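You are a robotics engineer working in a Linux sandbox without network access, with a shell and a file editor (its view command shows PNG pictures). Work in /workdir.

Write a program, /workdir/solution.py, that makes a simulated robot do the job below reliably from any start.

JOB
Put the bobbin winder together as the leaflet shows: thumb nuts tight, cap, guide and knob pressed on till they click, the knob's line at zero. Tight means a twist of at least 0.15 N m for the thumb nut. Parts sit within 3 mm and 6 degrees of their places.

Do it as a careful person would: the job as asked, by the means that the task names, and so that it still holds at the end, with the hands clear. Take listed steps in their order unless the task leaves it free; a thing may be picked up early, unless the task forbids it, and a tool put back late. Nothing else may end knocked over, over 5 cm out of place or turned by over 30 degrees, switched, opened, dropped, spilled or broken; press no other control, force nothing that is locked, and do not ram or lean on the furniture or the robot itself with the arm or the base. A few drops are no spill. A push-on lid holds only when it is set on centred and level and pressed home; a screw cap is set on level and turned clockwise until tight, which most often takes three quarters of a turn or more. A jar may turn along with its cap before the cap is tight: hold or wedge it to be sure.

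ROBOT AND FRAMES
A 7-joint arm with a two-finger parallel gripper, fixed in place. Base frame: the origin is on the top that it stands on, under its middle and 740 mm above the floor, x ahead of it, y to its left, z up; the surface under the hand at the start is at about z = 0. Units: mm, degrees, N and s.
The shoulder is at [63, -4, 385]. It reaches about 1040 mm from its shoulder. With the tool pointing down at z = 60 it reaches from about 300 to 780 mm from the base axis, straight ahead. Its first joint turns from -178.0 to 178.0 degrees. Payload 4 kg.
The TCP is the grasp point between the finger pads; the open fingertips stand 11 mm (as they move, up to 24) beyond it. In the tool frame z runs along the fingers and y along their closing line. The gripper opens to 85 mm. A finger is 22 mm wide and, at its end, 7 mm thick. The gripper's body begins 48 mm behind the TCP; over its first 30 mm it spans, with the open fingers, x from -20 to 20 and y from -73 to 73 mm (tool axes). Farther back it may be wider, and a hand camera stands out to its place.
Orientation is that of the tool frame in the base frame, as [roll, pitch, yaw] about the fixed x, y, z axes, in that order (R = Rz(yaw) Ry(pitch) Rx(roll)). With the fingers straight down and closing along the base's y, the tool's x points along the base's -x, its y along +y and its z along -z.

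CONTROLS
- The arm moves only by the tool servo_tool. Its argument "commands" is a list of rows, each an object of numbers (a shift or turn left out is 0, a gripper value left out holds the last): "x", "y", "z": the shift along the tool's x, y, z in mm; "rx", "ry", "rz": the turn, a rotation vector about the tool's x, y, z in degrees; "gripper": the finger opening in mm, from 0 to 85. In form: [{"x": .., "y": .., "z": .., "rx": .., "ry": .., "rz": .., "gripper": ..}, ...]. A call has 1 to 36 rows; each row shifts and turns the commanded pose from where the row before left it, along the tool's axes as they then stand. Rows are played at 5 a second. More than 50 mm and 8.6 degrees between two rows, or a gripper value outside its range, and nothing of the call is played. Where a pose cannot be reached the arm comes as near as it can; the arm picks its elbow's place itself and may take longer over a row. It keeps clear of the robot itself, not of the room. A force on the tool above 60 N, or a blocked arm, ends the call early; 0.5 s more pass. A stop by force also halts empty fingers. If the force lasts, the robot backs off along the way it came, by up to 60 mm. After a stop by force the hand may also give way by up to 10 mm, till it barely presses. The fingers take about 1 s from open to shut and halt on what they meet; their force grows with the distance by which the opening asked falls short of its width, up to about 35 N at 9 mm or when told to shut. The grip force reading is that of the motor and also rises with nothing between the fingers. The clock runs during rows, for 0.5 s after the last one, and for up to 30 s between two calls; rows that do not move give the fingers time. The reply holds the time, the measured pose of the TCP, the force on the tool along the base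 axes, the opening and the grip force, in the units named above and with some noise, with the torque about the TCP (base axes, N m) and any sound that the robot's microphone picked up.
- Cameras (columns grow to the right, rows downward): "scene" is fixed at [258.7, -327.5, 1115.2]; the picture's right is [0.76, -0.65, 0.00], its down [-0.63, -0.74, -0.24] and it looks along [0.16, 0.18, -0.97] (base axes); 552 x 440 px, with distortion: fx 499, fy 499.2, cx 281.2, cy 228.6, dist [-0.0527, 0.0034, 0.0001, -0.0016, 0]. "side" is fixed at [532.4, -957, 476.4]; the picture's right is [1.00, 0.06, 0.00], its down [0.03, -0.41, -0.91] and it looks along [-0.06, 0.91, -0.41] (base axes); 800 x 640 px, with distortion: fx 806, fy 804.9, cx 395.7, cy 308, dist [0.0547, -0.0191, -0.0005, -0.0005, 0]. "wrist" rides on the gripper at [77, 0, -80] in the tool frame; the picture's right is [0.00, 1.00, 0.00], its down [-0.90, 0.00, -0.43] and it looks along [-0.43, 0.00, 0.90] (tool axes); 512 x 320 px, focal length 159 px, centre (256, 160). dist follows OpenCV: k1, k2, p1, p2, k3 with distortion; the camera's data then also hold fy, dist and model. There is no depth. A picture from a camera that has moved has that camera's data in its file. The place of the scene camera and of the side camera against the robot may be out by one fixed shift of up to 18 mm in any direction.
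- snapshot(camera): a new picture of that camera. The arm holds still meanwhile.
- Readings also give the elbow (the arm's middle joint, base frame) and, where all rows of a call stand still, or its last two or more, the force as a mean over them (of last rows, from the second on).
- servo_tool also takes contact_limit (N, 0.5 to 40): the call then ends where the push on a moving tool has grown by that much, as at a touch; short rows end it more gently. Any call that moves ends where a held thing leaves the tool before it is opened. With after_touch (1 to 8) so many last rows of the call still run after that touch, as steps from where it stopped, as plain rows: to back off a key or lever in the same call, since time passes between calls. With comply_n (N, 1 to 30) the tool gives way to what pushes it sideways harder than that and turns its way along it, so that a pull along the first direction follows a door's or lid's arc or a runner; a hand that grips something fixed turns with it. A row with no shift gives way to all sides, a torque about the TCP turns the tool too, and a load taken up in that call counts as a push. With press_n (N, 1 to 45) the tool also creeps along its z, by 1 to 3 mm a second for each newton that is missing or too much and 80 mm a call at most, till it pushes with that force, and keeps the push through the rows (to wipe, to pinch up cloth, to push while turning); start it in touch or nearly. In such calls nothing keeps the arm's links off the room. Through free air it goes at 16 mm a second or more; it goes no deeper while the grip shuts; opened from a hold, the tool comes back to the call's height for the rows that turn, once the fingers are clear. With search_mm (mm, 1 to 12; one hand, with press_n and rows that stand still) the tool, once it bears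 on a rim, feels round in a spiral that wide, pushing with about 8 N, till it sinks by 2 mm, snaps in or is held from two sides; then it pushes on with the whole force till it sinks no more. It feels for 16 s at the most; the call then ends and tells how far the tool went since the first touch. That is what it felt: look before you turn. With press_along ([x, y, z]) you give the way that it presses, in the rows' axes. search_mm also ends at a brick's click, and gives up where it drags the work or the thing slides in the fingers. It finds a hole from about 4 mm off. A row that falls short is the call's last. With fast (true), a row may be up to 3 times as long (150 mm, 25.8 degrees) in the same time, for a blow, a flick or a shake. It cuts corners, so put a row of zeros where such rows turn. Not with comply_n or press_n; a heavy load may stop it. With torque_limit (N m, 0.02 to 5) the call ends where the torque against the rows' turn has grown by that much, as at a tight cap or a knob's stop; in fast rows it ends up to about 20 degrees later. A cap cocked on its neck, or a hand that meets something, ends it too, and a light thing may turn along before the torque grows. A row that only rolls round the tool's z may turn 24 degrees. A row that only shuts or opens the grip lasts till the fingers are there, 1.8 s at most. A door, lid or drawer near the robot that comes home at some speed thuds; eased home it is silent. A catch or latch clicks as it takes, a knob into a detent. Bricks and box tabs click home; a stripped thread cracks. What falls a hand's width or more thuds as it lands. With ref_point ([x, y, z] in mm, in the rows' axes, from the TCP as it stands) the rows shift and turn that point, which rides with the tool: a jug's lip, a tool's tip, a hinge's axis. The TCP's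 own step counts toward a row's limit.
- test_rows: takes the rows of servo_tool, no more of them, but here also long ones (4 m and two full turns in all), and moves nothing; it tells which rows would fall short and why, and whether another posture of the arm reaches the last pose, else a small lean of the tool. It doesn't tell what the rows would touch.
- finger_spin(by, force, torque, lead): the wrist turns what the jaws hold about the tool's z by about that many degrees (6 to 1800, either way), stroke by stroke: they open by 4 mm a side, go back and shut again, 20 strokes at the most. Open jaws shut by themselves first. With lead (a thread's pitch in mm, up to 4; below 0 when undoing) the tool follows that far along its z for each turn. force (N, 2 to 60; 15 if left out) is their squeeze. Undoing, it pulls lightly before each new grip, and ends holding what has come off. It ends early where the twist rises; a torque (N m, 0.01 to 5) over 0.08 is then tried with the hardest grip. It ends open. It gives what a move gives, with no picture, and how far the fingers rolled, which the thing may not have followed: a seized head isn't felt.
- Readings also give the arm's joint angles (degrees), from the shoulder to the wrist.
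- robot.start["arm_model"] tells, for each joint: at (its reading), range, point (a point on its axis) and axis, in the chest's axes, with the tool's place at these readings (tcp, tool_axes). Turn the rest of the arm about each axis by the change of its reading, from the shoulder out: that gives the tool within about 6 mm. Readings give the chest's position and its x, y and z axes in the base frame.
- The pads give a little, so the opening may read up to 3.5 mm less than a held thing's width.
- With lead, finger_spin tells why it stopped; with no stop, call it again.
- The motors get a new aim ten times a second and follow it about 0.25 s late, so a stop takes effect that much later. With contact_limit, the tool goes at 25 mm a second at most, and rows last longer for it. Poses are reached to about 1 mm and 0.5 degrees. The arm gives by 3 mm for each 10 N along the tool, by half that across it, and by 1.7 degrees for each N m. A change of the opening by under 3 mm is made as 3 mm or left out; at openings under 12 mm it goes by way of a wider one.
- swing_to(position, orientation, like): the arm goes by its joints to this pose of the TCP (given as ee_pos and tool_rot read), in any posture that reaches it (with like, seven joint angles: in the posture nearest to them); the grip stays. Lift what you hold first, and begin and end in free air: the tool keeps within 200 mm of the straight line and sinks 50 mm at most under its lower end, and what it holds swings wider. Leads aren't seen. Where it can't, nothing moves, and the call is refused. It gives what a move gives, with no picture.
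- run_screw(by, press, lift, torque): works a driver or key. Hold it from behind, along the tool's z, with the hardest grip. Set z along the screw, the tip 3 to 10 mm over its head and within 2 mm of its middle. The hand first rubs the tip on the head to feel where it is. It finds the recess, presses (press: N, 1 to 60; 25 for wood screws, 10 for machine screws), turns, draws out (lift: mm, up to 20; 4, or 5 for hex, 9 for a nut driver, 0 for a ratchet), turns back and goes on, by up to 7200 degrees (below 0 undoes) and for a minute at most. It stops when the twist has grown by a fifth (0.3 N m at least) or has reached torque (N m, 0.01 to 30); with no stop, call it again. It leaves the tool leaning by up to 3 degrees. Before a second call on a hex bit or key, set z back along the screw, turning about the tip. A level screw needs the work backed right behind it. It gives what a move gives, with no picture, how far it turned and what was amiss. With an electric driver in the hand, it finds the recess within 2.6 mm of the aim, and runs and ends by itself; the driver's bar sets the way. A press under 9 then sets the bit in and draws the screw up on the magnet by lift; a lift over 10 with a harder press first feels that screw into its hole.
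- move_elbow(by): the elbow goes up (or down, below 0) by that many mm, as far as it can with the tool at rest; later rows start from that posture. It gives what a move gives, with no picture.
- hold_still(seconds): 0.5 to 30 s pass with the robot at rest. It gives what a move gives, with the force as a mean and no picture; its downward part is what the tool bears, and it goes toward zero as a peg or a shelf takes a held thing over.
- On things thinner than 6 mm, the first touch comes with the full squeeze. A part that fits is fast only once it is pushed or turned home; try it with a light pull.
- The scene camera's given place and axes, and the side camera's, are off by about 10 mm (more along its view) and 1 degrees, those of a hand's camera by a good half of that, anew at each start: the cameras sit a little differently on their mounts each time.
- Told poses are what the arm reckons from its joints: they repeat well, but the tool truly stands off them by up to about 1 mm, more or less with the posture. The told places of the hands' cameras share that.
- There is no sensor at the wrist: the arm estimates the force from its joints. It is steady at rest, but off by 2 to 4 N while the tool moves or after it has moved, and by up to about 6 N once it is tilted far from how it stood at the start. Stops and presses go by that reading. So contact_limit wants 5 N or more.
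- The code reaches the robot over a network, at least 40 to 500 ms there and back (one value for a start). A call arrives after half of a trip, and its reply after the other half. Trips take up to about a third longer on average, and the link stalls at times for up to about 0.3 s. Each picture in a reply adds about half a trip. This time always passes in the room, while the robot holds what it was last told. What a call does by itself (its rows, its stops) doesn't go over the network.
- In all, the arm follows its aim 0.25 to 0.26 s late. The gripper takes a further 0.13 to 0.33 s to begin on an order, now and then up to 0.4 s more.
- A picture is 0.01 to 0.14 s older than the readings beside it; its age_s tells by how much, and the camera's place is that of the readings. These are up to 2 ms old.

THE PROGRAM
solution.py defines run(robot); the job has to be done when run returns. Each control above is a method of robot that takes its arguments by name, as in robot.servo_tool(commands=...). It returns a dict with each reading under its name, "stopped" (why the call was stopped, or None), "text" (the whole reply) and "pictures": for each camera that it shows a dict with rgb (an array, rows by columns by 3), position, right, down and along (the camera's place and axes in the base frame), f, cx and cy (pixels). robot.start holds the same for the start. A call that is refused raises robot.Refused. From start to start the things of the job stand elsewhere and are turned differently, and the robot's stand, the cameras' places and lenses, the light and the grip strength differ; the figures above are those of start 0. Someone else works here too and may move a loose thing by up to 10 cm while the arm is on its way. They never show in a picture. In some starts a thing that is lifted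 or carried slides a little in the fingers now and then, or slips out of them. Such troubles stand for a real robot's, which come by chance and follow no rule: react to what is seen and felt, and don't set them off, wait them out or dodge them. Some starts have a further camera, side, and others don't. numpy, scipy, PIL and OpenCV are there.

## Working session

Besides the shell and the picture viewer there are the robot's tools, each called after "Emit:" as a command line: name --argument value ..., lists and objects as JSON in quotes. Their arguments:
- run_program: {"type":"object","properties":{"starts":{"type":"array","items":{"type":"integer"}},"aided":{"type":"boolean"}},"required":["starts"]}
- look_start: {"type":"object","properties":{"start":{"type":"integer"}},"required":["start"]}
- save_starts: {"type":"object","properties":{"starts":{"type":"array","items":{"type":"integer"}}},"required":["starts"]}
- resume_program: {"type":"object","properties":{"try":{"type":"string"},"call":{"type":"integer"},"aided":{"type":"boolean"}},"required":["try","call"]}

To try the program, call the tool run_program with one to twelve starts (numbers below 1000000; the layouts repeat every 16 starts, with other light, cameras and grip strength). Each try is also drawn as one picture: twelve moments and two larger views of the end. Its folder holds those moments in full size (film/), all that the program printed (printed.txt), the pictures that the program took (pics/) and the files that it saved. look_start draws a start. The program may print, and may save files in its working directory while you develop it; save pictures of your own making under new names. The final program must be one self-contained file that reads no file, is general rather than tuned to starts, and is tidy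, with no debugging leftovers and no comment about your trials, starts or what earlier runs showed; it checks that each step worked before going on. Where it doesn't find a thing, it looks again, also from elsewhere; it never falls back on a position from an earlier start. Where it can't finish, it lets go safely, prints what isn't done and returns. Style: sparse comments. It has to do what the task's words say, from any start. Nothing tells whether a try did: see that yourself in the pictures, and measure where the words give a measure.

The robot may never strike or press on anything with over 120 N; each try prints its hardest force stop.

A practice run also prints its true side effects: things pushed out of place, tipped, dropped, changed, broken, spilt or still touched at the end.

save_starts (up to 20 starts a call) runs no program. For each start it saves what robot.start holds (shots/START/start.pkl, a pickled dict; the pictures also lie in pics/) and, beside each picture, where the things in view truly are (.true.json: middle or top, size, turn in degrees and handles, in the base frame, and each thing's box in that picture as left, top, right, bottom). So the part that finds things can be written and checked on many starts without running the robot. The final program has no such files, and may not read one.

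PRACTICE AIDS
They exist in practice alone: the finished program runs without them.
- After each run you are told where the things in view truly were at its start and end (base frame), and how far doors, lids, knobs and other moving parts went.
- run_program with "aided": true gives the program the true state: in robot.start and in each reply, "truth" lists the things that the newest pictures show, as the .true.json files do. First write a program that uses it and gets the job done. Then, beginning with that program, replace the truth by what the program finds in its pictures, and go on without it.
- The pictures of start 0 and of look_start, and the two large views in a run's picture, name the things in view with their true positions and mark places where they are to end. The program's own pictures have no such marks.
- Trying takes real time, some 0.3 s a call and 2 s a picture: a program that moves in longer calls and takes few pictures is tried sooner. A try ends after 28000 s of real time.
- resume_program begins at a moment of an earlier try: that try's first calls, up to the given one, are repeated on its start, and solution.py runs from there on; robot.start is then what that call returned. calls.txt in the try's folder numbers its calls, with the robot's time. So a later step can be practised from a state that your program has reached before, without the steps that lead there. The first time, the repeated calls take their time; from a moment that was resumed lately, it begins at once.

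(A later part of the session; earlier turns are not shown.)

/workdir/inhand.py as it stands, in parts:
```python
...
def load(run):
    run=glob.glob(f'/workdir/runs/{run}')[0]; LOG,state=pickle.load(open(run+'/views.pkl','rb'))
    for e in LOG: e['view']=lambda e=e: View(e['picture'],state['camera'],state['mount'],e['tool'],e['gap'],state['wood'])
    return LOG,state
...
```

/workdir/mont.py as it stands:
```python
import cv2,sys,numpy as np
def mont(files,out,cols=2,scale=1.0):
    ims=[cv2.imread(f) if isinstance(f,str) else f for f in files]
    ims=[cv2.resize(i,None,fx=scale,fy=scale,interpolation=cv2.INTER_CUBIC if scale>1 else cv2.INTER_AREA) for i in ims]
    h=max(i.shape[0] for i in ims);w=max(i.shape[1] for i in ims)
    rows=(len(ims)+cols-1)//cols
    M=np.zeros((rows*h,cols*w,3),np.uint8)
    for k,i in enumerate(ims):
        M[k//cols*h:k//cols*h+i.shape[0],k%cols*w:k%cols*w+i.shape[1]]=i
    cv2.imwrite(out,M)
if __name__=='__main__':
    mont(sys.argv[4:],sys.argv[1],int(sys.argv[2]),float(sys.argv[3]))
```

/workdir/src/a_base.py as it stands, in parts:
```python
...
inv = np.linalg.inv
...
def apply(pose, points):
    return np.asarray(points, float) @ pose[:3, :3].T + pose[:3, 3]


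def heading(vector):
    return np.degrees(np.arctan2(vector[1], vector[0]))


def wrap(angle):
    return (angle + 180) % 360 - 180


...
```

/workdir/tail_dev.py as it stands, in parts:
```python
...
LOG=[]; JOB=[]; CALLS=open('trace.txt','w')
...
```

View /workdir/v/show.png

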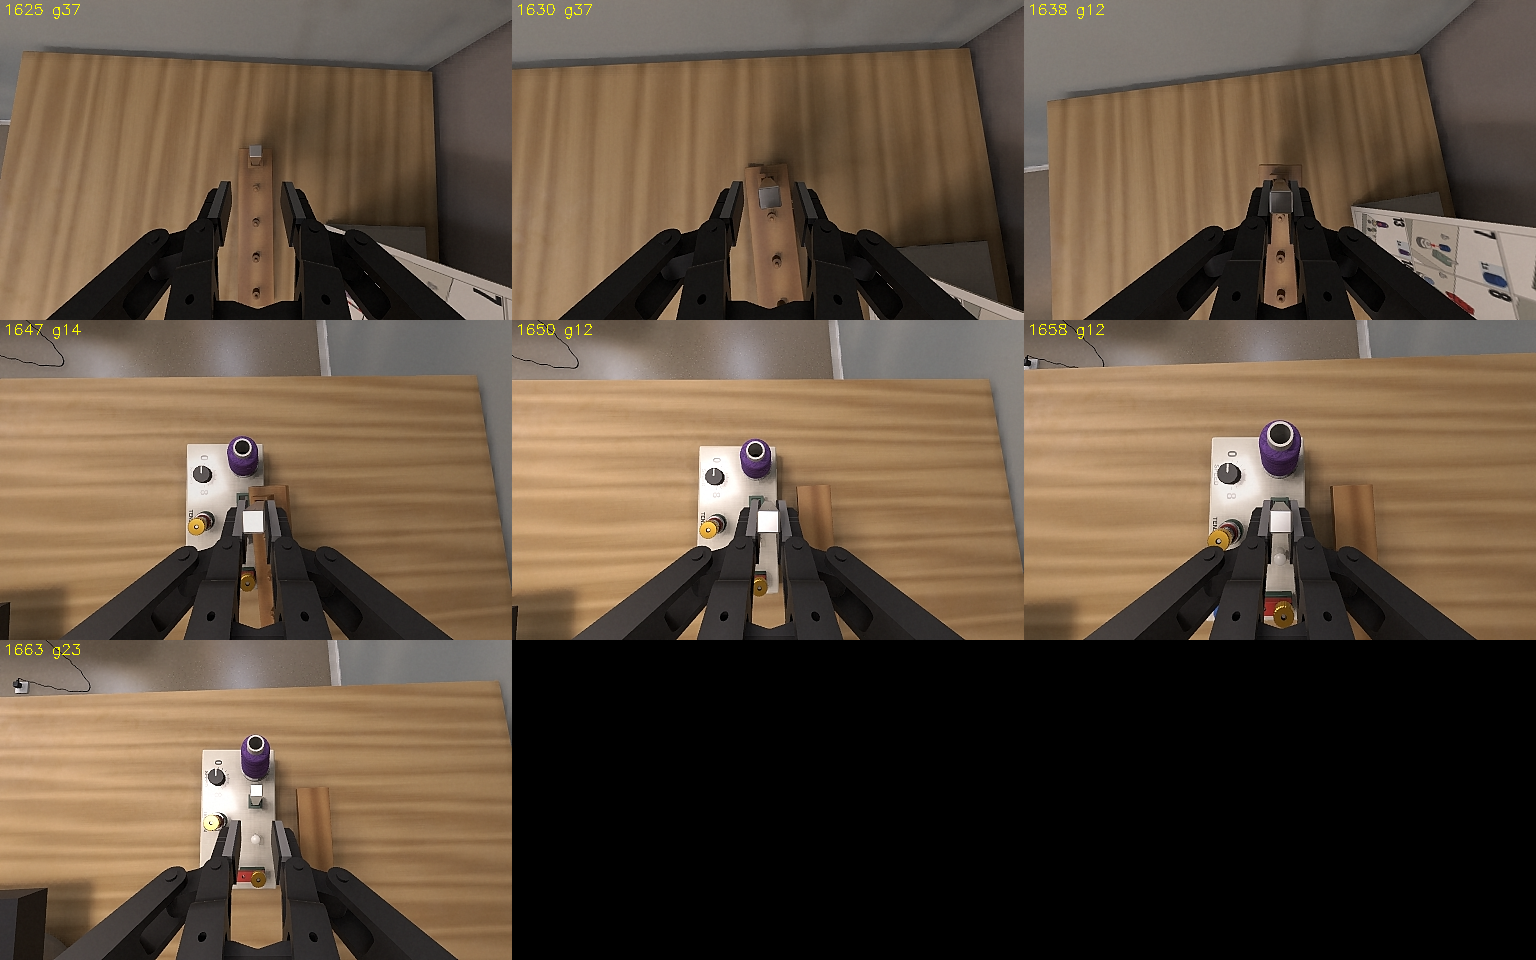

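```bash
cd /workdir; cat src/d_vision.py
```

```text
# ---------------------------------------------------------------- pictures

def camera_pose(picture):
    axes = np.stack([picture['right'], picture['down'], picture['along']], 1)
    return frame(picture['position'], Rotation.from_matrix(axes).as_matrix())


def sample(image, pixels, border=cv2.BORDER_REPLICATE):
    flat = pixels.reshape(-1, 2).astype(np.float32)
    width = 1024
    grid = np.resize(flat, (len(flat) // width + 1, width, 2))
    values = cv2.remap(image, grid, None, cv2.INTER_LINEAR, borderMode=border)
    return values.reshape(-1, *image.shape[2:])[:len(flat)].reshape(pixels.shape[:-1] + image.shape[2:])


def tint_of(rgb):
    """Red and blue against green, which light and shade leave nearly alone."""
    logs = np.log(cv2.GaussianBlur(np.asarray(rgb)[..., :3].astype(np.float32), (0, 0), 0.8) + 8)
    return np.stack([logs[..., 0] - logs[..., 1], logs[..., 2] - logs[..., 1]], -1)


class View:
    """A picture from the hand's camera; tints are taken against that of the bench."""

    def __init__(self, picture, camera, mount, tool, gap, wood):
        self.told = tool @ camera
        self.pose = self.told @ mount
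        self.tool, self.gap = tool, gap
        self.focal, self.centre = picture['f'], np.array([picture['cx'], picture['cy']]) - 0.5
        self.rgb = np.asarray(picture['rgb'])[..., :3].astype(np.float32)
        self.size = np.array(self.rgb.shape[1::-1])
        self.smooth = cv2.GaussianBlur(self.rgb, (0, 0), 0.5)
        self.tint, self.light = tint_of(self.rgb) - np.float32(wood), self.smooth.mean(-1)
        deeper, across = self.tint @ np.float32([0.45, -0.89]), self.tint @ np.float32([0.89, 0.45])
        self.wood = np.hypot(np.where(deeper > 0, deeper / 0.19, deeper / 0.11), across / 0.095) < 1
        self.colours = {}
        self.hand = Shape([piece for bounds in hand_boxes(gap)[:10] for piece in box(*bounds)])
        self.covered = cv2.dilate(self.mask([(self.hand, tool)]), np.ones((5, 5))) > 0

    def mask(self, things):
        image = np.zeros(self.light.shape, np.uint8)
        for shape, pose in things:
            for piece in shape.pieces:
                corners = self.project(apply(pose, np.vstack([piece.low, piece.high])))
                cv2.fillConvexPoly(image, cv2.convexHull((corners * 8).round().astype(np.int32)), 1, shift=3)
        return image

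    def coloured(self, name):
        if not self.colours:
            red, blue, wood = self.tint[..., 0], self.tint[..., 1], self.wood.astype(np.float32)
            usual = np.median(self.light[self.wood]) if self.wood.any() else self.light.mean()
            near, weight = (cv2.blur(image, (41, 41)) for image in (self.light * wood, wood))
            light = self.light * (weight + 0.01) / (near + 0.01 * usual)
            plain = (blue > 0.13) & (blue < 0.45) & (red > -0.3) & (red < 0.1)
            green = self.smooth[..., 1]
            self.colours = {'red': (red > 0.27) & (blue > -0.12), 'green': (red < -0.27) & (blue < 0.33),
                            'blue': (blue > 0.45) & (red < -0.12), 'purple': (blue > 0.42) & (red > -0.08),
                            'yellow': (blue < -0.27) | ((light > 1.3) & (blue < 0.1) & ~self.wood),
                            'black': plain & (light < 0.62), 'grey': plain & (light > 0.45),
                            'white': plain & (light > 0.85), 'plain': plain,
                            'glare': green > max(0.91 * green.max(), 190)}
        return self.colours[name]

    def share(self, mask, points):
        return sample(mask.astype(np.float32), self.project(points)).mean()

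    def moved(self, tool):
        """The same camera with the hand elsewhere, to tell what it would show."""
        view = copy.copy(self)
        view.pose, view.tool = tool @ inv(self.tool) @ self.pose, tool
        return view

    def cutout(self):
        """The same view with no edges but those of the bare bench."""
        view = copy.copy(self)
        view.smooth = cv2.GaussianBlur(self.wood.astype(np.float32), (0, 0), 1)[..., None] * np.float32([60, 60])
        return view

    @property
    def eye(self):
        return self.pose[:3, 3]

    def project(self, points):
        local = (points - self.eye) @ self.pose[:3, :3]
        return local[..., :2] / np.maximum(local[..., 2:], 1.0) * self.focal + self.centre

    def on_level(self, pixels, z):
        """Where the rays through these pixels meet the level z."""
        flat = (np.asarray(pixels, float) - self.centre) / self.focal
        rays = np.concatenate([flat, np.ones_like(flat[..., :1])], -1) @ self.pose[:3, :3].T
        return self.eye + rays * (z - self.eye[2]) / np.minimum(rays[..., 2:], -1e-3)

    def grain(self, point):
        """The size of a pixel at this point."""
        return max((point - self.eye) @ self.pose[:3, 2], 1.0) / self.focal

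    def shows(self, points, others=(), border=3, shrink=-1.5):
        pixels = self.project(points)
        seen = ((pixels > border) & (pixels < self.size - 1 - border)).all(-1)
        columns, rows = pixels[seen].round().astype(int).T
        hand = [(self.hand, self.tool)] if self.covered[rows, columns].any() else []
        for shape, pose in [*hand, *others]:
            back, index = inv(pose), np.nonzero(seen)[0]
            if len(index):
                seen[index] = ~shape.hides(apply(back, self.eye), apply(back, points[index]), shrink)
        return seen


class Outline:
    """The visible edges of a shape in one view."""

    def __init__(self, view, shape, pose, others=(), step=1.5):
        self.view = view
        eye = apply(inv(pose), view.eye)
        points, tangents, outer = shape.contour(eye, step * view.grain(apply(pose, shape.middle)))
        clear = ~shape.hides(eye, points, 0.12)
        points, tangents, outer = points[clear], tangents[clear], outer[clear]
        seen = view.shows(apply(pose, points), others)
        self.share = seen.mean() if len(seen) else 0.0
        self.points, self.outer = points[seen], outer[seen]
        run = self.pixels(pose, tangents[seen] * 0.1) - self.pixels(pose)
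        self.normals = run[:, ::-1] * [1, -1] / np.maximum(norm(run, axis=1), 1e-9)[:, None]

    def pixels(self, pose, offset=0.0):
        return self.view.project(apply(pose, self.points + offset))

    def gradient(self, pixels, normals, half):
        """The slope of the picture across these points, and its brightness there."""
        a, b = (sample(self.view.smooth, pixels + s * normals) for s in (half, -half))
        return norm(a - b, axis=-1) / (2 * half), norm(a + b, axis=-1) / 2 + 40

    def strength(self, poses, half):
        """For each pose, how well edges in the picture back each point up, summed."""
        points = np.einsum('kij,nj->kni', poses[:, :3, :3], self.points) + poses[:, None, :3, 3]
        value = np.divide(*self.gradient(self.view.project(points), self.normals, half))
        return (value / (value + 0.054 / half)).sum(1)

    def find(self, pose, reach):
        """The nearest strong edge across each point: its pixel and a weight, 0 where there is none."""
        offsets = np.arange(-reach - 0.5, reach + 0.51, 0.25)
        base = self.pixels(pose)
        normals = self.normals[:, None]
        value, brightness = self.gradient(base[:, None] + offsets[:, None] * normals, normals, 0.6)
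        middle, contrast = value[:, 2:-2], (value / brightness)[:, 2:-2]
        peaks = (middle >= value[:, 1:-3]) & (middle >= value[:, 3:-1]) & (contrast > 0.025)
        liked = peaks * contrast * np.exp(-(offsets[2:-2] / reach) ** 2)
        rows, best = np.arange(len(base)), liked.argmax(1) + 2
        left, top, right = (value[rows, best + k] for k in (-2, 0, 2))
        fine = np.clip(0.25 * (right - left) / np.maximum(2 * top - left - right, 1e-6), -0.3, 0.3)
        found = (peaks * contrast)[rows, best - 2]
        return base + (offsets[best] + fine)[:, None] * self.normals, found / (found + 0.06)

    def misses(self, pose, targets):
        return ((self.pixels(pose) - targets) * self.normals).sum(1)


def agreement(weights, misses):
    """The share of the edges that were found where they should be."""
    return np.mean(np.minimum(weights / 0.5, 1) * np.exp(-(misses / 0.7) ** 2)) if len(weights) else 0.0


def outer_agreement(view, shape, pose):
    line = Outline(view, shape, pose)
    if not line.outer.any():
        return 0.0
    targets, weights = line.find(pose, 1)
    return agreement(weights[line.outer], line.misses(pose, targets)[line.outer])


def outlines(views, shape, pose, others=(), step=1.5):
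    found = [Outline(view, shape, pose, others, step) for view in views]
    return [outline for outline in found if len(outline.points) >= 4]


def best_shift(views, shape, pose, shifts, others=(), step=2.5, half=0.9):
    """The shift that lays the shape's edges best on those of the pictures, and its score."""
    lines = outlines(views, shape, pose, others, step)
    if not lines:
        return pose, 0.0
    poses = np.repeat(pose[None], len(shifts), 0)
    poses[:, :3, 3] += shifts
    score = sum(line.strength(poses, half) for line in lines) / sum(len(line.points) for line in lines)
    return poses[score.argmax()], score.max()


def level_grid(reach, step):
    ticks = np.arange(-(reach // step), reach // step + 1) * step
    return np.array([(x, y, 0) for x in ticks for y in ticks if np.hypot(x, y) <= reach + 1e-6])


def refine(views, shape, pose, slack, others=(), reaches=(2.5, 1.5, 1, 1), axes=np.eye(3), step=1.5,
           pivot=(0, 0, 0)):
    """Fits the pose to the pictures' edges; slack is the leeway of its six freedoms along axes.

    Returns the pose and its agreement with the edges.
    """
    basis = np.kron(np.eye(2), axes) * np.asarray(slack, float)
    start, back = pose @ frame(pivot), inv(frame(pivot))
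    state, quality, lines = np.zeros(6), 0.0, []
    for number, reach in enumerate(reaches):
        if number < 2:
            lines = outlines(views, shape, pose, others, step)
        if not lines:
            break
        targets, weights = zip(*(line.find(pose, reach) for line in lines))
        weight = np.concatenate(weights)

        def misses(values):
            moved = nudged(start, basis @ values) @ back
            return np.concatenate([line.misses(moved, t) for line, t in zip(lines, targets)])

        miss = misses(state)
        slope = np.stack([(misses(state + d) - miss) / 0.01 if s else 0 * miss
                          for d, s in zip(np.eye(6) * 0.01, slack)], 1)
        change = np.zeros(6)
        for _ in range(4):
            w = 2 * weight / (1 + ((miss + slope @ change) / (0.35 * reach)) ** 2)
            change = -np.linalg.solve(slope.T @ (w[:, None] * slope) + np.eye(6), slope.T @ (w * miss) + state)
        state = state + change
        pose = nudged(start, basis @ state) @ back
        quality = agreement(weight, miss + slope @ change)
    return pose, quality


def track(views, shape, pose, others, least):
    """Fits a big thing that stands on the bench, seeking ever wider if it has moved; None if that fails."""
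    middle = frame(shape.middle)
    grain = views[0].grain(apply(pose, shape.middle))
    for reach, spacing, swing in ((0, 1, 0), (16, 2, 3), (120, 5, 30)):
        guesses = [best_shift(views, shape, pose @ middle @ frame(yaw=yaw) @ inv(middle), level_grid(reach, spacing),
                              others, 2 + spacing, max(0.6 * spacing / grain, 0.9))
                   for yaw in range(-swing, swing + 1, 3)]
        found = max(guesses, key=lambda guess: guess[1])[0]
        if reach:
            found = refine(views, shape, found, (4, 4, 0, 0, 0, 2), others, (4, 3, 2), step=3, pivot=shape.middle)[0]
        found, quality = refine(views, shape, found, (1.5, 1.5, 0.6, 0, 0, 0.5), others, step=2, pivot=shape.middle)
        print('   track', len(shape.pieces), reach, round(quality, 2), (found - pose)[:3, 3].round(1), turn_of(inv(pose) @ found)[2].round(2))  #DBG
        if quality > least:
            return found
    return None
```

```bash
cd /workdir; cat src/e_finding.py; cat tail_dev.py; cat inhand.py | head -40
```

```text
# ---------------------------------------------------------------- finding things

def wood_tint(tint):
    """The commonest tint that could be the bench's."""
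    edges = [np.arange(0.1, 0.42, 0.01), np.arange(-0.58, -0.22, 0.01)]
    counts = np.histogram2d(tint[..., 0].ravel(), tint[..., 1].ravel(), edges)[0]
    counts = cv2.GaussianBlur(counts, (0, 0), 1.5, borderType=cv2.BORDER_CONSTANT)
    peaks = np.argwhere((counts == cv2.dilate(counts, np.ones((7, 7)))) & (counts > 0.25 * counts.max()))
    tints = peaks * 0.01 + [0.105, -0.575]
    return tints[np.argmin(tints[:, 1] - 0.5 * tints[:, 0])]


def wood_seen(view):
    """Points on the rim of the bench top as far as this view shows it."""
    mask = cv2.erode((view.wood & ~view.covered).astype(np.uint8), np.ones((3, 3)))
    rims = [c[:, 0] for c in cv2.findContours(mask, cv2.RETR_EXTERNAL, cv2.CHAIN_APPROX_NONE)[0]
            if cv2.contourArea(c) > 1500]
    points = view.on_level(np.vstack(rims + [np.zeros((0, 2))]), 0)
    return points[norm(points - view.eye, axis=1) < 3 * view.eye[2], :2]


def hull(points):
    return cv2.convexHull(np.asarray(points, np.float32))[:, 0].astype(float)


def sides_of(polygon):
    """Outward normals and offsets of a convex polygon."""
    run = np.roll(polygon, -1, 0) - polygon
    normals = run[:, ::-1] * [1, -1] / norm(run, axis=1)[:, None]
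    return normals, (normals * polygon).sum(1)


def inside(polygon, points):
    """How deep the points lie inside a convex polygon."""
    normals, offsets = sides_of(polygon)
    return (offsets - points[..., :2] @ normals.T).min(-1)


class Plan:
    """What the views say about a level grid over the bench."""

    def __init__(self, views, bench, cell):
        self.views, self.cell, self.corner = views, cell, bench.min(0) - 60
        xs, ys = (np.arange(a, b + 60, cell) for a, b in zip(self.corner, bench.max(0)))
        self.points = np.stack([*np.meshgrid(xs, ys), np.zeros((len(ys), len(xs)))], -1)

    def share(self, test, z):
        """In what share of the views each cell at this height passes the test."""
        hits = seen = 0
        for view in self.views:
            layers = (np.dstack([test(view), np.ones_like(view.wood)]) & ~view.covered[..., None]).astype(np.float32)
            values = sample(layers, view.project(self.points + z * UP), cv2.BORDER_CONSTANT)
            hits, seen = hits + values[..., 0], seen + values[..., 1]
        return hits / (seen + 0.05)

    def match(self, layers, span, yaws, count=1):
        """The best poses for a pattern; layers are maps with the zones of the pattern that they should fill."""
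        ticks = np.arange(-(span // self.cell), span // self.cell + 1) * self.cell
        x, y = np.meshgrid(ticks, ticks)
        found = []
        for yaw in yaws:
            c, s = np.cos(np.radians(yaw)), np.sin(np.radians(yaw))
            score = 1
            for values, zone in layers:
                kernel = zone(c * x + s * y, c * y - s * x).astype(np.float32)
                score = score * cv2.filter2D(values.astype(np.float32), -1, kernel / kernel.sum(),
                                             borderType=cv2.BORDER_CONSTANT)
            best = np.unravel_index(score.argmax(), score.shape)
            found.append((score[best], frame(self.points[best], yaw=yaw)))
        return sorted(found, key=lambda entry: -entry[0])[:count]


def is_pale(view):
    return (norm(view.tint - [-0.14, 0.22], axis=-1) < 0.17) & (view.light > 45) & ~view.wood


def find_housing(views, bench):
    plan = Plan(views, bench, 5)
    bare = np.minimum(plan.share(lambda view: view.wood, 30) * 2, 1)
    body = plan.share(lambda view: is_pale(view) | view.coloured('green'), 45)

    def beyond(x, y):
        return np.maximum(abs(x) - 130, abs(y) - 70)

    score, pose = plan.match([(body, lambda x, y: beyond(x, y) < 0),
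                              (bare, lambda x, y: abs(beyond(x, y) - 15) < 12)], 190, range(0, 180, 3))[0]
    green = cv2.GaussianBlur(plan.share(lambda view: view.coloured('green'), 65), (0, 0), 3)

    def greenness(option):
        spots = apply(option, [[*SOCKET, 0], [100, 26, 0]])[:, :2]
        return sample(green, (spots - plan.corner) / plan.cell).sum()

    return max((pose, pose @ frame(yaw=180)), key=greenness) if score > 0.3 else None


def find_leaflet(views, bench, housing):
    plan = Plan(views, bench, 8)
    bare = np.minimum(plan.share(lambda view: view.wood, 0) * 2, 1)
    bare[norm((plan.points - housing[:3, 3])[..., :2], axis=-1) < 110] = 1
    low, high = (plan.share(is_pale, z) for z in (30, 170))
    foot = (1 - bare) * (inside(bench, plan.points) > 60)
    score, pose = plan.match([(foot, lambda x, y: (abs(x) < 205) & (abs(y - 14) < 14)),
                              (bare, lambda x, y: ((abs(x) < 245) & (abs(y + 14) < 14))
                               | ((abs(abs(x) - 232) < 14) & (abs(y) < 30))),
                              (low, lambda x, y: (abs(x) < 205) & (abs(y - 30 * LEAFLET_SLOPE) < 8)),
                              (high, lambda x, y: (abs(x) < 205) & (abs(y - 170 * LEAFLET_SLOPE) < 8))],
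                             260, range(0, 360, 3))[0]
    return refit_leaflet(views, pose) if score > 0.1 else None


def refit_leaflet(views, pose):
    views = [view.cutout() for view in views]
    pose = best_shift(views, LEAFLET, pose, level_grid(30, 4), step=6, half=2)[0]
    return refine(views, LEAFLET, pose, (8, 8, 0, 0, 0, 3), reaches=(6, 4, 3, 2), step=5)[0]


def calibrate(views, housing, mount):
    """Where the camera truly sits on the hand, from views of the housing taken with different turns."""
    for reach in (24, 4):
        shifts = np.vstack([level_grid(reach, reach / 7) + z * UP for z in np.linspace(-0.6, 0.6, 5) * reach])
        sightings = []
        for view in views:
            half = max(reach / 6 / view.grain(housing[:3, 3]), 0.9)
            pose = best_shift([view], HOUSING, housing, shifts, half=half)[0]
            pose, quality = refine([view], HOUSING, pose, (5, 5, 8, 0.6, 0.6, 2), reaches=(4, 3, 2, 1.5, 1, 1))
            if quality > 0.4 and Outline(view, HOUSING, pose).share > 0.55:
                sightings.append((view.told, inv(view.pose) @ pose, view.grain(pose[:3, 3])))
        if len(sightings) < 3:
            return None

        def misses(values):
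            camera, pose, deck = nudged(np.eye(4), values[:6]), nudged(housing, values[6:]), frame(DECK * UP)
            offs = [inv(pose @ deck) @ told @ camera @ seen @ deck for told, seen, _ in sightings]
            return np.concatenate([np.r_[off[:3, 3] / [0.25, 0.25, 0.4], turn_of(off) / [0.15, 0.15, 0.1]] / grain
                                   for off, (_, _, grain) in zip(offs, sightings)]
                                  + [values[:6] / [10, 10, 10, 0.7, 0.7, 0.7], [pose[2, 3] / 0.4], pose[2, :2] / 0.002])

        values = least_squares(misses, np.r_[mount[:3, 3], turn_of(mount), np.zeros(6)], loss='soft_l1').x
        mount, housing = nudged(np.eye(4), values[:6]), nudged(housing, values[6:])
        for view in views:
            view.pose = view.told @ mount
    return mount, frame(housing[:3, 3], yaw=heading(housing[:, 0]))


def find_rack(views, bench, others):
    plan = Plan(views, bench, 4)

    def over(name):
        return lambda x, y: np.hypot(abs(x + 140 - np.mean(PEGS[name])) - 60, y) < 11

    board = plan.share(lambda view: view.tint[..., 0] > 0.06, 12)
    score, pose = plan.match([(plan.share(lambda view: view.coloured('red'), 26), over('washer')),
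                              (plan.share(lambda view: view.coloured('grey'), 26), over('disc')),
                              (board, lambda x, y: (abs(x + 25) < 135) & (abs(abs(y) - 23) < 7))],
                             165, range(0, 360, 3))[0]
    if score < 0.02:
        return None
    pose = pose @ frame([-140, 0, 0])
    return refine(views, FULL_RACK, pose, (4, 4, 0, 0, 0, 2), others, (2.5, 2, 1.5, 1), step=2.5)[0]


def grown(mask, pixels):
    return cv2.dilate(mask, cv2.getStructuringElement(cv2.MORPH_ELLIPSE, (2 * pixels + 1,) * 2)) > 0


def blobs(view, known, bench):
    """Colours, middles and sizes of the patches on the bench that no known thing explains."""
    free = ~grown(view.mask(known), 2) & ~view.covered
    for colour in ('purple', 'red', 'green', 'blue', 'yellow', 'plain'):
        mask = (view.coloured(colour) & free).astype(np.uint8)
        mask = cv2.morphologyEx(mask, cv2.MORPH_CLOSE, np.ones((2, 2)))
        mask = cv2.morphologyEx(mask, cv2.MORPH_OPEN, np.ones((3, 3)))
        free &= ~grown(mask, 2)
        _, _, stats, middles = cv2.connectedComponentsWithStats(mask)
        for (*corner, width, height, area), middle in zip(stats[1:], middles[1:]):
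            point = view.on_level(middle, 8)
            area = area * view.grain(point) ** 2 * (view.pose[:3, 2] @ (point - view.eye)) / norm(point - view.eye)
            whole = min(corner) > 0 and (np.add(corner, [width, height]) < view.size).all()
            if whole and inside(bench, point) > 8 and norm(point - view.eye) < 2.2 * view.eye[2] and 60 < area < 7000:
                yield colour, middle, area


def best_views(views, points, others, count=3):
    """The closest views that show most of the points."""
    chosen = []
    for view in sorted(views, key=lambda view: norm(points[0] - view.eye)):
        if len(chosen) == count or chosen and norm(points[0] - view.eye) > 1.5 * norm(points[0] - chosen[0].eye):
            break
        if view.shows(points, others, shrink=0).mean() > 0.7:
            chosen.append(view)
    return chosen


def colour_match(view, kind, pose):
    """From 0 to 1: whether the part's colour fills its outline and ends there."""
    family, core = view.coloured('plain' if kind.colour in PLAIN else kind.colour), apply(pose, kind.core)
    if core[:, 2].min() > DECK - 8:
        return min(1.0, 0.15 + view.share(family | view.coloured('glare'), core) / 0.6)
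    body = view.mask([(kind.shape, pose)])
    rim = grown(body, 3) & ~grown(body, 1) & ~view.covered
    fill = view.share(view.coloured(kind.colour) | view.coloured('glare'), core)
    if kind.colour == 'black':
        # Sheen turns black to grey.
        fill = max(fill, 0.35 * view.share(family, core))
    alike = abs(np.log((view.light + 10) / (np.median(sample(view.light, view.project(core))) + 10))) < 0.35
    spill = (family & alike)[rim].mean() if rim.any() else 1.0
    return min(1.0, 0.15 + fill / 0.6) * (1 - spill) ** 2


def hole_match(view, kind, pose):
    """For a part with a blind hole: 1 unless a dark middle shows at the wrong end, or none at the right one."""
    eye = apply(inv(pose), view.eye)
    end = np.clip(eye[2], 0, kind.height)
    if not kind.blind or abs(eye[2] - end) < 0.35 * norm(eye) or view.grain(pose[:3, 3]) > 1.5:
        return 1.0
    middle, rim = (sample(view.light, view.project(apply(pose, circle(radius, end))))
                   for radius in (1, 0.35 * kind.width))
    return 1.0 if (middle.min() < 0.55 * np.median(rim)) == (end == 0) else 0.6


def line_turn(view, top):
    """How the bright line on the knob's top is turned against that face's frame, and its contrast."""
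    ahead, across = np.meshgrid(np.arange(2.5, 10.1, 0.5), np.arange(-5, 5.1, 0.25))

    def strip(yaw, side=0.0):
        """The brightness along a radius, and how each row stands out from those 2.5 mm to its sides."""
        points = apply(top @ frame(yaw=yaw), np.dstack([ahead, across + side, 0 * ahead]))
        values = sample(view.light, view.project(points))
        ridge = np.percentile(values[10:-10] - np.maximum(values[:-20], values[20:]), 25, axis=1)
        return values, ridge / (values[10:-10].mean(1) + 10)

    yaw = max(range(0, 360, 3), key=lambda yaw: strip(yaw)[1].max())
    side = across[10 + strip(yaw)[1].argmax(), 0]
    for _ in range(4):
        values = strip(yaw, side)[0][11:-11]
        bright = np.maximum(values - 0.5 * values[5:-5].max(0) - 0.5 * np.percentile(values, 10), 0) + 1e-6
        slope, offset = siegelslopes((bright * across[11:-11]).sum(0) / bright.sum(0), ahead[0])
        yaw, side = yaw + np.degrees(np.arctan(slope)), side + offset
    return yaw, strip(yaw, side)[1][10]


def by_its_line(views, pose, others):
    """The knob's pose, turned to where its line points if the views show that."""
    top, total = pose @ frame(17.8 * UP), 0
    for view in views:
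        eye = apply(inv(top), view.eye)
        if eye[2] > 0.33 * norm(eye):
            yaw, contrast = line_turn(view, top)
            line = apply(top @ frame(yaw=yaw), np.outer([2, 5, 8, 11], [1, 0, 0]))
            if contrast > 0.15 and view.shows(line, others).all():
                total += np.exp(1j * np.radians(yaw)) * (eye[2] / norm(eye) / view.grain(top[:3, 3])) ** 2
    return pose @ frame(yaw=np.angle(total, deg=True))


def judge(views, kind, pose, others, slack=(2, 2, 0.5, 0, 0, 8)):
    """Fits a resting part to the views; returns a score from 0 to 1 and the pose."""
    round_and_upright = not kind.period and abs(pose[2, 2]) > 0.99
    slack = (*slack[:5], 0 if round_and_upright else slack[5])
    pose, quality = refine(views, kind.shape, pose, slack, others, (2, 1.5, 1, 1), pivot=kind.centre)
    if kind.lined and quality > 0.5:
        pose = by_its_line(views, pose, others)
    return quality * np.mean([colour_match(view, kind, pose) * hole_match(view, kind, pose) for view in views]), pose


def refit(views, kind, pose, others, reach, slack):
    """The better of two fits: from this pose, and from the likeliest one within reach of it."""
    starts = pose, best_shift(views, kind.shape, pose, level_grid(reach, 1), others)[0]
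    return max((judge(views, kind, start, others, slack) for start in starts), key=lambda fit: fit[0])


def guesses_near(views, kind, stance, spot, reach, others=()):
    """For each turn of a part that rests so near the spot, its likeliest pose and a rough score."""
    period = (180 if kind.flips and kind.period < 360 else 360) if stance == 'lying' else kind.period
    shifts = level_grid(reach, max(0.9 * views[0].grain(spot), 1.2))
    poses = [kind.resting(turn([0, 0, yaw]) @ kind.stances[stance], spot)
             for yaw in np.arange(0, max(period, 1), 8 if kind.shape.radius > 50 else 15)]
    return [best_shift(views, kind.shape, pose, shifts, others) for pose in poses]


def best_of(guesses, count, views, kind, others, *slack):
    likeliest = sorted(guesses, key=lambda guess: -guess[1])[:count]
    fits = [judge(views, kind, pose, others, *slack) for pose, _ in likeliest]
    return max(fits, key=lambda fit: fit[0], default=(0.0, None))


def identify(view, views, kinds, colour, pixel, area, others):
    """The kinds that a patch could be, each with its best score and pose."""
    views = best_views(views, view.on_level(pixel, 10) + np.vstack([level_grid(10, 10), 15 * UP]), others) or [view]
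    options = {}
    for kind in kinds:
        if kind.colour != colour and not (colour == 'plain' and kind.colour in PLAIN):
            continue
        for stance, rotation in kind.stances.items():
            spot = view.on_level(pixel, apply(kind.resting(rotation), kind.centre)[2]) * [1, 1, 0]
            if fits_patch(view, kind, kind.resting(rotation, spot), area):
                guesses = guesses_near(views[:2], kind, stance, spot, 7)
                score, pose = best_of(guesses, 3 if stance == kind.usual else 1, views, kind, others)
                score *= 1 if stance == kind.usual else 0.85
                if score > options.get(kind, (0.1,))[0]:
                    options[kind] = score, pose
    return options


def seek(views, kind, spot, reach, others):
    """The best score and pose for a part that rests in any stance near the spot, clear of other things."""
    fits = []
    for stance in kind.stances:
        guesses = sorted(guesses_near(views, kind, stance, spot, reach, others), key=lambda guess: -guess[1])
        free = (guess for guess in guesses if not any(overlap((kind.shape, guess[0]), other) for other in others))
        fits.append(best_of(itertools.islice(free, 3), 3, views, kind, others))
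    return max(fits, key=lambda fit: fit[0])


def seek_leaning(views, kind, spot, reach, others):
    """The best score and pose for a part that rests against something."""
    step, shifts = 7 if kind.shape.radius > 50 else 15, level_grid(reach, 2)
    poses = [kind.resting(turn([0, 0, yaw]) @ turn([lean, 0, 0]), spot)
             for lean in range(step, 90 if kind.flips else 180, step) for yaw in range(0, 360, step)]
    guesses = [best_shift(views, kind.shape, pose, shifts, others, 4, 1.3) for pose in poses]
    fit = best_of(guesses, 8, views, kind, others, (2, 2, 3, 6, 6, 6))
    print('   leaning', round(float(fit[0]), 2), int(lean_of(fit[1])))  #DBG
    return fit


def overlap(one, other):
    """Whether either of two placed shapes reaches into the other."""
    middles = [apply(pose, shape.middle) for shape, pose in (one, other)]
    if norm(middles[0] - middles[1]) > one[0].radius + other[0].radius:
        return False
    for (shape, pose), (guest, place) in ((one, other), (other, one)):
        points = apply(inv(pose) @ place, guest.skin())
        points = points[norm(points - shape.middle, axis=1) < shape.radius]
        if any((points @ piece.normals.T < piece.offsets - 1.2).all(1).any() for piece in shape.pieces):
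            return True
    return False


def fits_patch(view, kind, pose, area):
    """Whether the part, so placed, is about the size and the shade of the patch."""
    core = apply(pose, kind.core)
    ray = core.mean(0) - view.eye
    size = cv2.contourArea(cv2.convexHull(view.project(core).astype(np.float32))) / 0.75 ** 2
    size *= view.grain(core.mean(0)) ** 2 * (view.pose[:3, 2] @ ray) / norm(ray)
    return 0.25 < area / size < (9 if kind.name == 'bobbin' else 3)


import pickle,os,glob,time,traceback
np.set_printoptions(precision=2,suppress=True,linewidth=200)
AIM_ERROR=0.0; RESUME_T=None
DROP_P=0.0; DROP_KINDS=None; SKIP=True; DICE=np.random.default_rng(); DROPPED=set()
def maybe_drop(hand,joints):
    if not hand.holding or not JOB: return
    n=len(STEPS)-len(JOB[0].bench.steps); kind=STEPS[n].kind
    if n in DROPPED or DROP_KINDS and kind.name not in DROP_KINDS or DICE.random()>DROP_P: return
    DROPPED.add(n); q=hand.joints+(joints-hand.joints)*DICE.uniform(0.02,0.8); hand.swing(q)
    way=hand.arm.forward(joints[None])[0][0][:3,3]-hand.tool[:3,3]; way=way/norm(way)*min(12,norm(way)/5)
    rows=rows_through([shifted(hand.tool,way*i) for i in range(5)]); rows[0]['gripper']=float(min(85,hand.gap+8))
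    print('   DROP',kind.name,'from',hand.holding.pose[:3,3].round()); hand.holding=None
    hand.call('servo_tool',commands=rows); raise Lost('dropped on purpose')
LOG=[]; JOB=[]; CALLS=open('trace.txt','w')
def trace(hand,name,a):
    r=hand.reply; extra={k:v for k,v in a.items() if k not in('commands','position','orientation','like')}
    head=[l for l in r['text'].splitlines() if not l.startswith(('time:','ee_pos','tool_rot','contact_force','moment','finger_gap','gripper_force','joint angles','elbow','chest','joints allow','mean force','stopped'))]
    print(r['time'],name,len(a.get('commands',[])),extra,r['ee_pos'],'F',r['contact_force'],'M',r['moment'],'gap',r['finger_gap'],r['gripper_force'],str(r['stopped'])[:90],head,np.round(hand.joints).astype(int).tolist() if name=='swing_to' else '',file=CALLS,flush=True)
NAMES=dict(base='tension base',washer='felt washer',disc='tension disc',spring='tension spring',nut='thumb nut',collar='drive collar',bobbin='empty bobbin',lever='stop lever',pad='felt pad',holder='cone holder',cone='quilting thread cone',mast='square mast',bar='eyelet bar',cap='cap',guide='guide',knob='knob')
def truth_of(job,kind,pose):
    th=LOG[-1]['truth'] or []
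    if isinstance(th,dict): th=th.get('things',[])
    c=apply(pose,kind.shape.middle); L=[t for t in th if NAMES[kind.name] in t['name'] and 'centre' in t and norm(np.subtract(t['centre'],c))<30]
    if not L: return ''
    t=min(L,key=lambda t:norm(np.subtract(t['centre'],c)))
    return f"T{(job.hand.tool[:3,:3].T@np.subtract(t['centre'],c)).round(1)} tilt {t['tilt']}/{lean_of(pose):.0f}"
def keep(hand,reply):
    j=JOB[0]; picture=reply['pictures']['wrist']
    LOG.append(dict(truth=reply.get('truth'),taken=None if j.grasp is None else j.grasp.taken,picture=picture,tool=hand.tool,gap=hand.gap,time=hand.reply['time'],step=len(STEPS)-len(j.bench.steps),hold=None if j.grasp is None else j.grasp.hold))
def state_of(job):
    b=job.bench
    return dict(start=job.start0,time=job.hand.reply['time'],mount=job.hand.mount,camera=job.hand.camera,joints=job.hand.joints,tool=job.hand.tool,wood=job.hand.wood,home=job.scout.home,outline=b.outline,housing=b.housing,leaflet=b.leaflet,rack=b.rack,
      parts=[({k.name:v for k,v in p.options.items()},p.on,p.kind.name,b.fast) for p in b.parts],mounted=[(k.name,p) for k,p in b.mounted],done=len(STEPS)-len(b.steps))
def checkpoint(job):
    job.hand.wait(); s=state_of(job); pickle.dump(s,open(f"state_{s['time']:07.1f}.pkl",'wb'))
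def restore(robot):
    t=RESUME_T or robot.start['time']; folder=open('/workdir/resume.txt').read().strip()
    f=min(glob.glob(f'/workdir/runs/{folder}/state_*.pkl'),key=lambda f:abs(float(f[-11:-4])-t)); s=pickle.load(open(f,'rb')); print('resume',f,t)
    class R: start=s['start']
    job=Job(R); h,b=job.hand,job.bench; h.robot=robot; h.note(robot.start); h.aim=h.tool; h.mount=s['mount']; h.view.pose=h.view.told@h.mount; job.start0=s['start']
    fill(job,s); return job
def fill(job,s):
    b=job.bench; b.outline,b.housing,b.leaflet,b.rack=s['outline'],s['housing'],s['leaflet'],s['rack']
    for o,r,n,fast in s['parts']:
        p=Part({KINDS[k]:v for k,v in o.items()},r); p.kind=KINDS[n]; b.fast=b.fast or fast; b.parts.append(p)
    b.mounted=[(KINDS[k],p) for k,p in s['mounted']]; b.steps=STEPS[s['done']:]; b.surveyed=True
def run(robot):
    if robot.start['time']>0: job=restore(robot)
    else: job=Job(robot); job.start0=dict(robot.start)
    JOB.append(job); keep(job.hand,job.start0)
    import builtins; out=open('log.txt','w'); quiet=builtins.print
    def both(*a,**k):
        if 'file' in k: return quiet(*a,**k)
        quiet(*a,file=out,flush=True)
        if not str(a[0]).startswith('   ') and (not LOUD or 0): pass
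    LOUD=False; globals()['print']=both
    while job.bench.steps:
        try: job.assemble()
        except Trouble as e:
            s=job.bench.steps[0]; print('END',e); quiet('END',s.kind.name,e)
            if not SKIP or not job.bench.surveyed: break
            job.retire(); n=len(STEPS)-len(job.bench.steps)
            b=job.bench
            while b.steps and np.allclose(b.steps[0].seat[:2,3],s.seat[:2,3]):
                p=b.share_out()[0]; b.steps.pop(0)
                if p: b.parts.remove(p); b.mounted.append((p.kind,inv(b.housing)@p.pose))
        except Exception: print(traceback.format_exc()); quiet(traceback.format_exc()[-600:]); break
    job.retire()
    quiet('left',len(job.bench.steps),'cpu',round(time.process_time()))
    pickle.dump((LOG,state_of(job)),open('views.pkl','wb'))
DRAG_P=0.0; DRAGGED=set()
_reach=Job.reach_for
def reach_for(self,step):
    n=len(self.bench.steps); c=self.bench.candidates()
    if c and c[0].on=='nothing' and n in {len(STEPS)-d for d in DROPPED} and n not in DRAGGED and DICE.random()<DRAG_P:
        DRAGGED.add(n); part=c[0]; self.bench.settle(part,self.scout.close_views(part,3))
        if part in self.bench.parts: print('   DRAGTEST',part.kind.name,part.centre.round(),lean_of(part.pose).round()); self.draw_out(part)
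    return _reach(self,step)
Job.reach_for=reach_for
from dev import *
import sys
def load(run):
    run=glob.glob(f'/workdir/runs/{run}')[0]; LOG,state=pickle.load(open(run+'/views.pkl','rb'))
    for e in LOG: e['view']=lambda e=e: View(e['picture'],state['camera'],state['mount'],e['tool'],e['gap'],state['wood'])
    return LOG,state
if __name__=='__main__':
    LOG,state=load(sys.argv[1]); rows=[]
    for step in map(int,sys.argv[2].split(',')):
        idx=[i for i,e in enumerate(LOG) if e['step']==step and e['hold'] is not None][:3]; kind=STEPS[step].kind
        hold=LOG[idx[0]]['hold']; ims=[]
        v=LOG[idx[0]-1]['view'](); c=apply(v.tool@hold,kind.centre)-4*v.tool[:3,2]*-1
        ims.append(draw(v,[],5,(c,28)))
        for k,i in enumerate(idx):
            v=LOG[i]['view'](); c=apply(v.tool@hold,kind.centre)
            if k==0: ims.append(draw(v,[],5,(c,28)))
            ims.append(draw(v,[(kind.shape,v.tool@hold)],5,(c,28)))
        rows+=ims+[ims[0]*0]*(5-len(ims))
    mont(rows,'v/show.png',5)
```

```bash
cd /workdir; ls shots | head -30; python - <<'E'
import json,glob
f=glob.glob('/workdir/shots/7/pics/*scene*.true.json')
print(f)
d=json.load(open(f[0]))
th=d if isinstance(d,list) else d.get('things')
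for t in th:
    if 'mast' in t['name'] or 'disc' in t['name']: print(t)
E
cat dev.py | head -40
```

```text
0
1
10
1000
11
12
13
14
15
16
17
18
19
2
20
21
22
23
24
25
26
27
28
29
3
30
31
32
39
4
['/workdir/shots/7/pics/000_scene.true.json']
{'name': 'tension disc', 'centre': [823.0, 123.0, 26.0], 'size': [30.0, 30.0, 3.0], 'yaw': -177.0, 'tilt': 0, 'foot_top_z': [24.0, 27.0], 'box': [127, 265, 142, 280]}
{'name': 'tension disc', 'centre': [704.0, 117.0, 26.0], 'size': [30.0, 30.0, 3.0], 'yaw': -177.0, 'tilt': 0, 'foot_top_z': [24.0, 27.0], 'box': [166, 223, 180, 236]}
{'name': 'square mast', 'centre': [873.0, 126.0, 89.0], 'size': [12.0, 12.0, 150.0], 'yaw': -177.0, 'tilt': 0, 'foot_top_z': [14.0, 164.0], 'box': [91, 274, 122, 295]}
import glob,pickle
import numpy as np, cv2
np.set_printoptions(precision=2,suppress=True,linewidth=200)
def source(): return '\n\n'.join(open(f).read() for f in sorted(glob.glob('/workdir/src/*.py')))
exec(compile(source(),'lib','exec'))
from mont import mont
def draw(view,items,scale=3,crop=None,others=()):
    im=cv2.resize(view.rgb[...,::-1].astype(np.uint8),None,fx=scale,fy=scale,interpolation=cv2.INTER_CUBIC)
    for shape,pose in items:
        o=Outline(view,shape,pose,others,1.5)
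        if not len(o.points): continue
        t,w=o.find(pose,1); m=abs(o.misses(pose,t))
        for u,ww,mm in zip((o.pixels(pose)+.5)*scale-.5,w,m):
            cv2.circle(im,(int(u[0]*16),int(u[1]*16)),12,(0,255,0) if ww>0 and mm<.6 else (0,0,255),-1,cv2.LINE_AA,4)
    if crop is not None:
        u=view.project(np.array(crop[0],float)); h=crop[1]
        im=cv2.getRectSubPix(im,(2*h*scale,2*h*scale),tuple(float(a) for a in (np.round(u)*scale)))
    return im
def fit_dims(make,p0,data,sig=None,reaches=(3,2,1.5,1,1,1),verbose=True):
    """make(params, k)-> (shape,pose) for data item k=(view,others)"""
    names=list(p0); x=np.array([p0[n] for n in names],float); x0=x.copy()
    for reach in reaches:
        A=[];B=[];Wt=[]
        for k,(v,oth) in enumerate(data):
            sh,pose=make(dict(zip(names,x)),k); o=Outline(v,sh,pose,oth,1.5)
            if len(o.points)<4: continue
            t,w=o.find(pose,reach); r=o.misses(pose,t); eye=apply(inv(pose),v.eye)
            def segs(s): return [(p.low,p.high) for p in s.pieces],s.marks
            # express each point by its nearest model segment
            def allsegs(s):
                a=[];b=[]
                for p in s.pieces:
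                    a+=[p.high,p.low,p.low]; b+=[np.roll(p.high,-1,0),p.high,np.roll(p.low,-1,0)]
                for m in s.marks: a.append(m); b.append(np.roll(m,-1,0))
                return np.vstack(a),np.vstack(b)
            a,b=allsegs(sh); d=b-a; s=np.clip(((o.points[:,None]-a)*d).sum(-1)/np.maximum((d*d).sum(-1),1e-9),0,1)
            i=norm(a+s[...,None]*d-o.points[:,None],axis=-1).argmin(1); s=s[np.arange(len(i)),i][:,None]
            J=[]
            for j in range(len(x)):
                y=x.copy(); y[j]+=.05; s2,p2=make(dict(zip(names,y)),k); a,b=allsegs(s2)
```

```bash
cd /workdir; cat > t55.py <<'E'
from inhand import *
import json,re
for run in sorted(glob.glob('runs/03[56]_*')+glob.glob('runs/04[12]_*')+glob.glob('runs/02[78]_*')):
    try: LOG,state=load(run[5:])
    except Exception as e: continue
    n=int(run.split('start')[1])
    tr=None
    for f in glob.glob(f'/workdir/shots/{n%16}/pics/*.true.json'):
        d=json.load(open(f)); th=d if isinstance(d,list) else d.get('things')
        for t in th:
            if 'mast' in t['name']: tr=t
    idx=[i for i,e in enumerate(LOG) if e['step']==17]
    held=[i for i in idx if LOG[i]['hold'] is not None]
    if not held or not tr: continue
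    i=held[0]; w=lambda a:(a+45)%90-45
    ys=[w(heading(LOG[k]['tool'][:,1])-tr['yaw']) for k in (i-2,i-1,i)]
    print(run[5:],'rack-true %.1f'%w(heading(state['rack'][:,0])-tr['yaw']),'tool-true',np.round(ys,1),'tilt %.0f'%np.degrees(np.arcsin(LOG[i]['tool'][2,0])),'mast-rack',(apply(inv(state['rack']),tr['centre'])[:2]).round(1),'side %.0f'%wrap(heading(LOG[i]['tool'][:,1])-heading(state['rack'][:,0])))
E
OMP_NUM_THREADS=1 timeout 500 python t55.py
```

```text
027_start100 rack-true 0.5 tool-true [0.2 0.2 0.4] tilt -0 mast-rack [0.9 1.7] side -0
027_start101 rack-true 0.0 tool-true [0.1 1.9 0.5] tilt -0 mast-rack [0.3 1.2] side -90
027_start102 rack-true -8.5 tool-true [-7.8 -5.5 -7. ] tilt -0 mast-rack [-34.7 -49.4] side 91
027_start103 rack-true 0.4 tool-true [ 0.4 -3.1 -1.1] tilt 30 mast-rack [0.3 0.3] side 89
027_start104 rack-true -0.0 tool-true [-0.  -1.1 -1.6] tilt 10 mast-rack [-0.  -0.3] side -92
027_start105 rack-true -0.6 tool-true [-0.6  2.1  1.4] tilt -0 mast-rack [ 0.6 -0.6] side -88
027_start106 rack-true -0.3 tool-true [-0.3 -5.1 -6.1] tilt 0 mast-rack [0.3 0.8] side 84
027_start107 rack-true -0.5 tool-true [-0.3 -0.3  1.5] tilt 0 mast-rack [0.6 0.2] side -88
028_start108 rack-true -0.1 tool-true [0.1 0.6 0.6] tilt 0 mast-rack [-0.1 -0.1] side 1
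028_start109 rack-true -0.1 tool-true [-0.3 -0.8 -1.4] tilt 0 mast-rack [0.4 0.9] side -1
028_start110 rack-true 0.0 tool-true [0.2 2.8 3.3] tilt 0 mast-rack [-0.2  0.6] side -87
028_start111 rack-true 0.6 tool-true [1.  0.  2.1] tilt -0 mast-rack [-0.2  0.8] side 91
028_start112 rack-true 0.0 tool-true [0.1 2.5 1.2] tilt 0 mast-rack [-0.3  0.3] side -89
028_start113 rack-true -1.0 tool-true [-1.2 -1.2 -2.2] tilt 10 mast-rack [-0.7  0.5] side -91
028_start114 rack-true 0.2 tool-true [ 0.3  1.9 -0.7] tilt 10 mast-rack [0.6 1.3] side -91
028_start115 rack-true -0.8 tool-true [-0.7 -4.3 -2.8] tilt 0 mast-rack [0.1 0.6] side 88
035_start116 rack-true -0.2 tool-true [-0.  -2.1 -2.6] tilt -0 mast-rack [0.3 0.1] side -92
035_start117 rack-true 0.2 tool-true [ 0.4 -2.3  2.5] tilt 0 mast-rack [-0.3 -0.1] side 92
035_start118 rack-true -0.5 tool-true [-0.3 -1.1  0.7] tilt 0 mast-rack [-1.   0.1] side 91
035_start119 rack-true 0.2 tool-true [-0.2 -3.4  0.7] tilt 30 mast-rack [0.4 0.5] side 91
035_start120 rack-true -0.2 tool-true [ 0.   0.8 -0. ] tilt 10 mast-rack [-0.9 -0.4] side -90
035_start121 rack-true -0.2 tool-true [-0.   1.3  0.3] tilt 0 mast-rack [0.1 1.1] side 0
035_start122 rack-true -0.4 tool-true [-0.2 -0.7 -1.2] tilt -0 mast-rack [-0.3  0.5] side -91
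035_start123 rack-true -0.3 tool-true [-0.2  2.4  3. ] tilt 0 mast-rack [0.4 0.5] side -87
036_start125 rack-true -0.6 tool-true [-0.7 -0.2 -1.1] tilt 0 mast-rack [1.1 0.2] side -1
036_start126 rack-true -0.4 tool-true [-0.1 -0.6 -1.7] tilt 0 mast-rack [0.2 1. ] side -91
036_start127 rack-true -0.2 tool-true [-0.2 -0.7 -0.7] tilt 0 mast-rack [-0.8  0.1] side -91
036_start128 rack-true -0.3 tool-true [0.3 2.4 3.2] tilt 0 mast-rack [ 0.2 -0.5] side -87
036_start129 rack-true -0.6 tool-true [-0.4 -1.9 -1.9] tilt 10 mast-rack [0.5 0.5] side -91
036_start130 rack-true 0.3 tool-true [-0.1 -0.1 -0.5] tilt 10 mast-rack [0.5 0.7] side -91
036_start131 rack-true -0.2 tool-true [0.1 1.1 0.8] tilt 0 mast-rack [-0.3  0.9] side -89
041_start132 rack-true 0.4 tool-true [0.2 1.2 0.2] tilt -0 mast-rack [-0.4  1.2] side -0
041_start133 rack-true -0.1 tool-true [-0.1  0.9  0.9] tilt -0 mast-rack [-0.3  0.9] side 1
041_start134 rack-true -0.2 tool-true [-0.2 -0.2  0.2] tilt -0 mast-rack [-0.5 -0.4] side 0
041_start135 rack-true -0.1 tool-true [-0.3  4.1  2.3] tilt 30 mast-rack [0.8 1.8] side 92
041_start136 rack-true -0.0 tool-true [-0.1 -0.2 -1.1] tilt 10 mast-rack [0.1 0.1] side -91
041_start137 rack-true 0.1 tool-true [0.2 1.7 3.5] tilt 0 mast-rack [0.4 0.4] side -87
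041_start138 rack-true -0.5 tool-true [-0.4  0.4  0.4] tilt 0 mast-rack [-0.7  0. ] side 91
041_start139 rack-true -0.7 tool-true [-0.2  0.3 -0.2] tilt 0 mast-rack [0.9 0.5] side -90
042_start140 rack-true -0.5 tool-true [-0.5  0.4  1.9] tilt 0 mast-rack [-0.3 -0.3] side 92
042_start141 rack-true -0.2 tool-true [-0.2  1.6  0.3] tilt 0 mast-rack [0.2 1.3] side 0
042_start142 rack-true -0.3 tool-true [-0.4 -0.9  0.9] tilt 0 mast-rack [-0.1  0.4] side 91
042_start143 rack-true 0.3 tool-true [ 0.5 -0.7  2.7] tilt 0 mast-rack [ 0.  -0.3] side 92
042_start144 rack-true -0.1 tool-true [-0.   2.4  1.2] tilt 0 mast-rack [-0.5  0.4] side 1
042_start145 rack-true -0.2 tool-true [ 0.1 -2.1 -1.6] tilt 10 mast-rack [-0.   0.9] side -91
042_start146 rack-true 0.6 tool-true [ 0.9  0.4 -0.4] tilt 10 mast-rack [0.2 0.6] side -91
042_start147 rack-true -0.7 tool-true [-0.7 -0.7  0.3] tilt 0 mast-rack [0.5 1.1] side 1
042_start148 rack-true -0.1 tool-true [-0.1  3.2  2.2] tilt 0 mast-rack [-0.2  0.5] side -88
042_start149 rack-true 0.2 tool-true [0.8 4.4 4.4] tilt -0 mast-rack [-0.1  1.8] side 4
042_start150 rack-true 0.0 tool-true [ 0.3  1.2 -1.7] tilt -0 mast-rack [-0.7 -0.3] side -2
042_start151 rack-true -0.7 tool-true [ -0.5  -6.7 -11.3] tilt 30 mast-rack [0.1 0.9] side 79
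```

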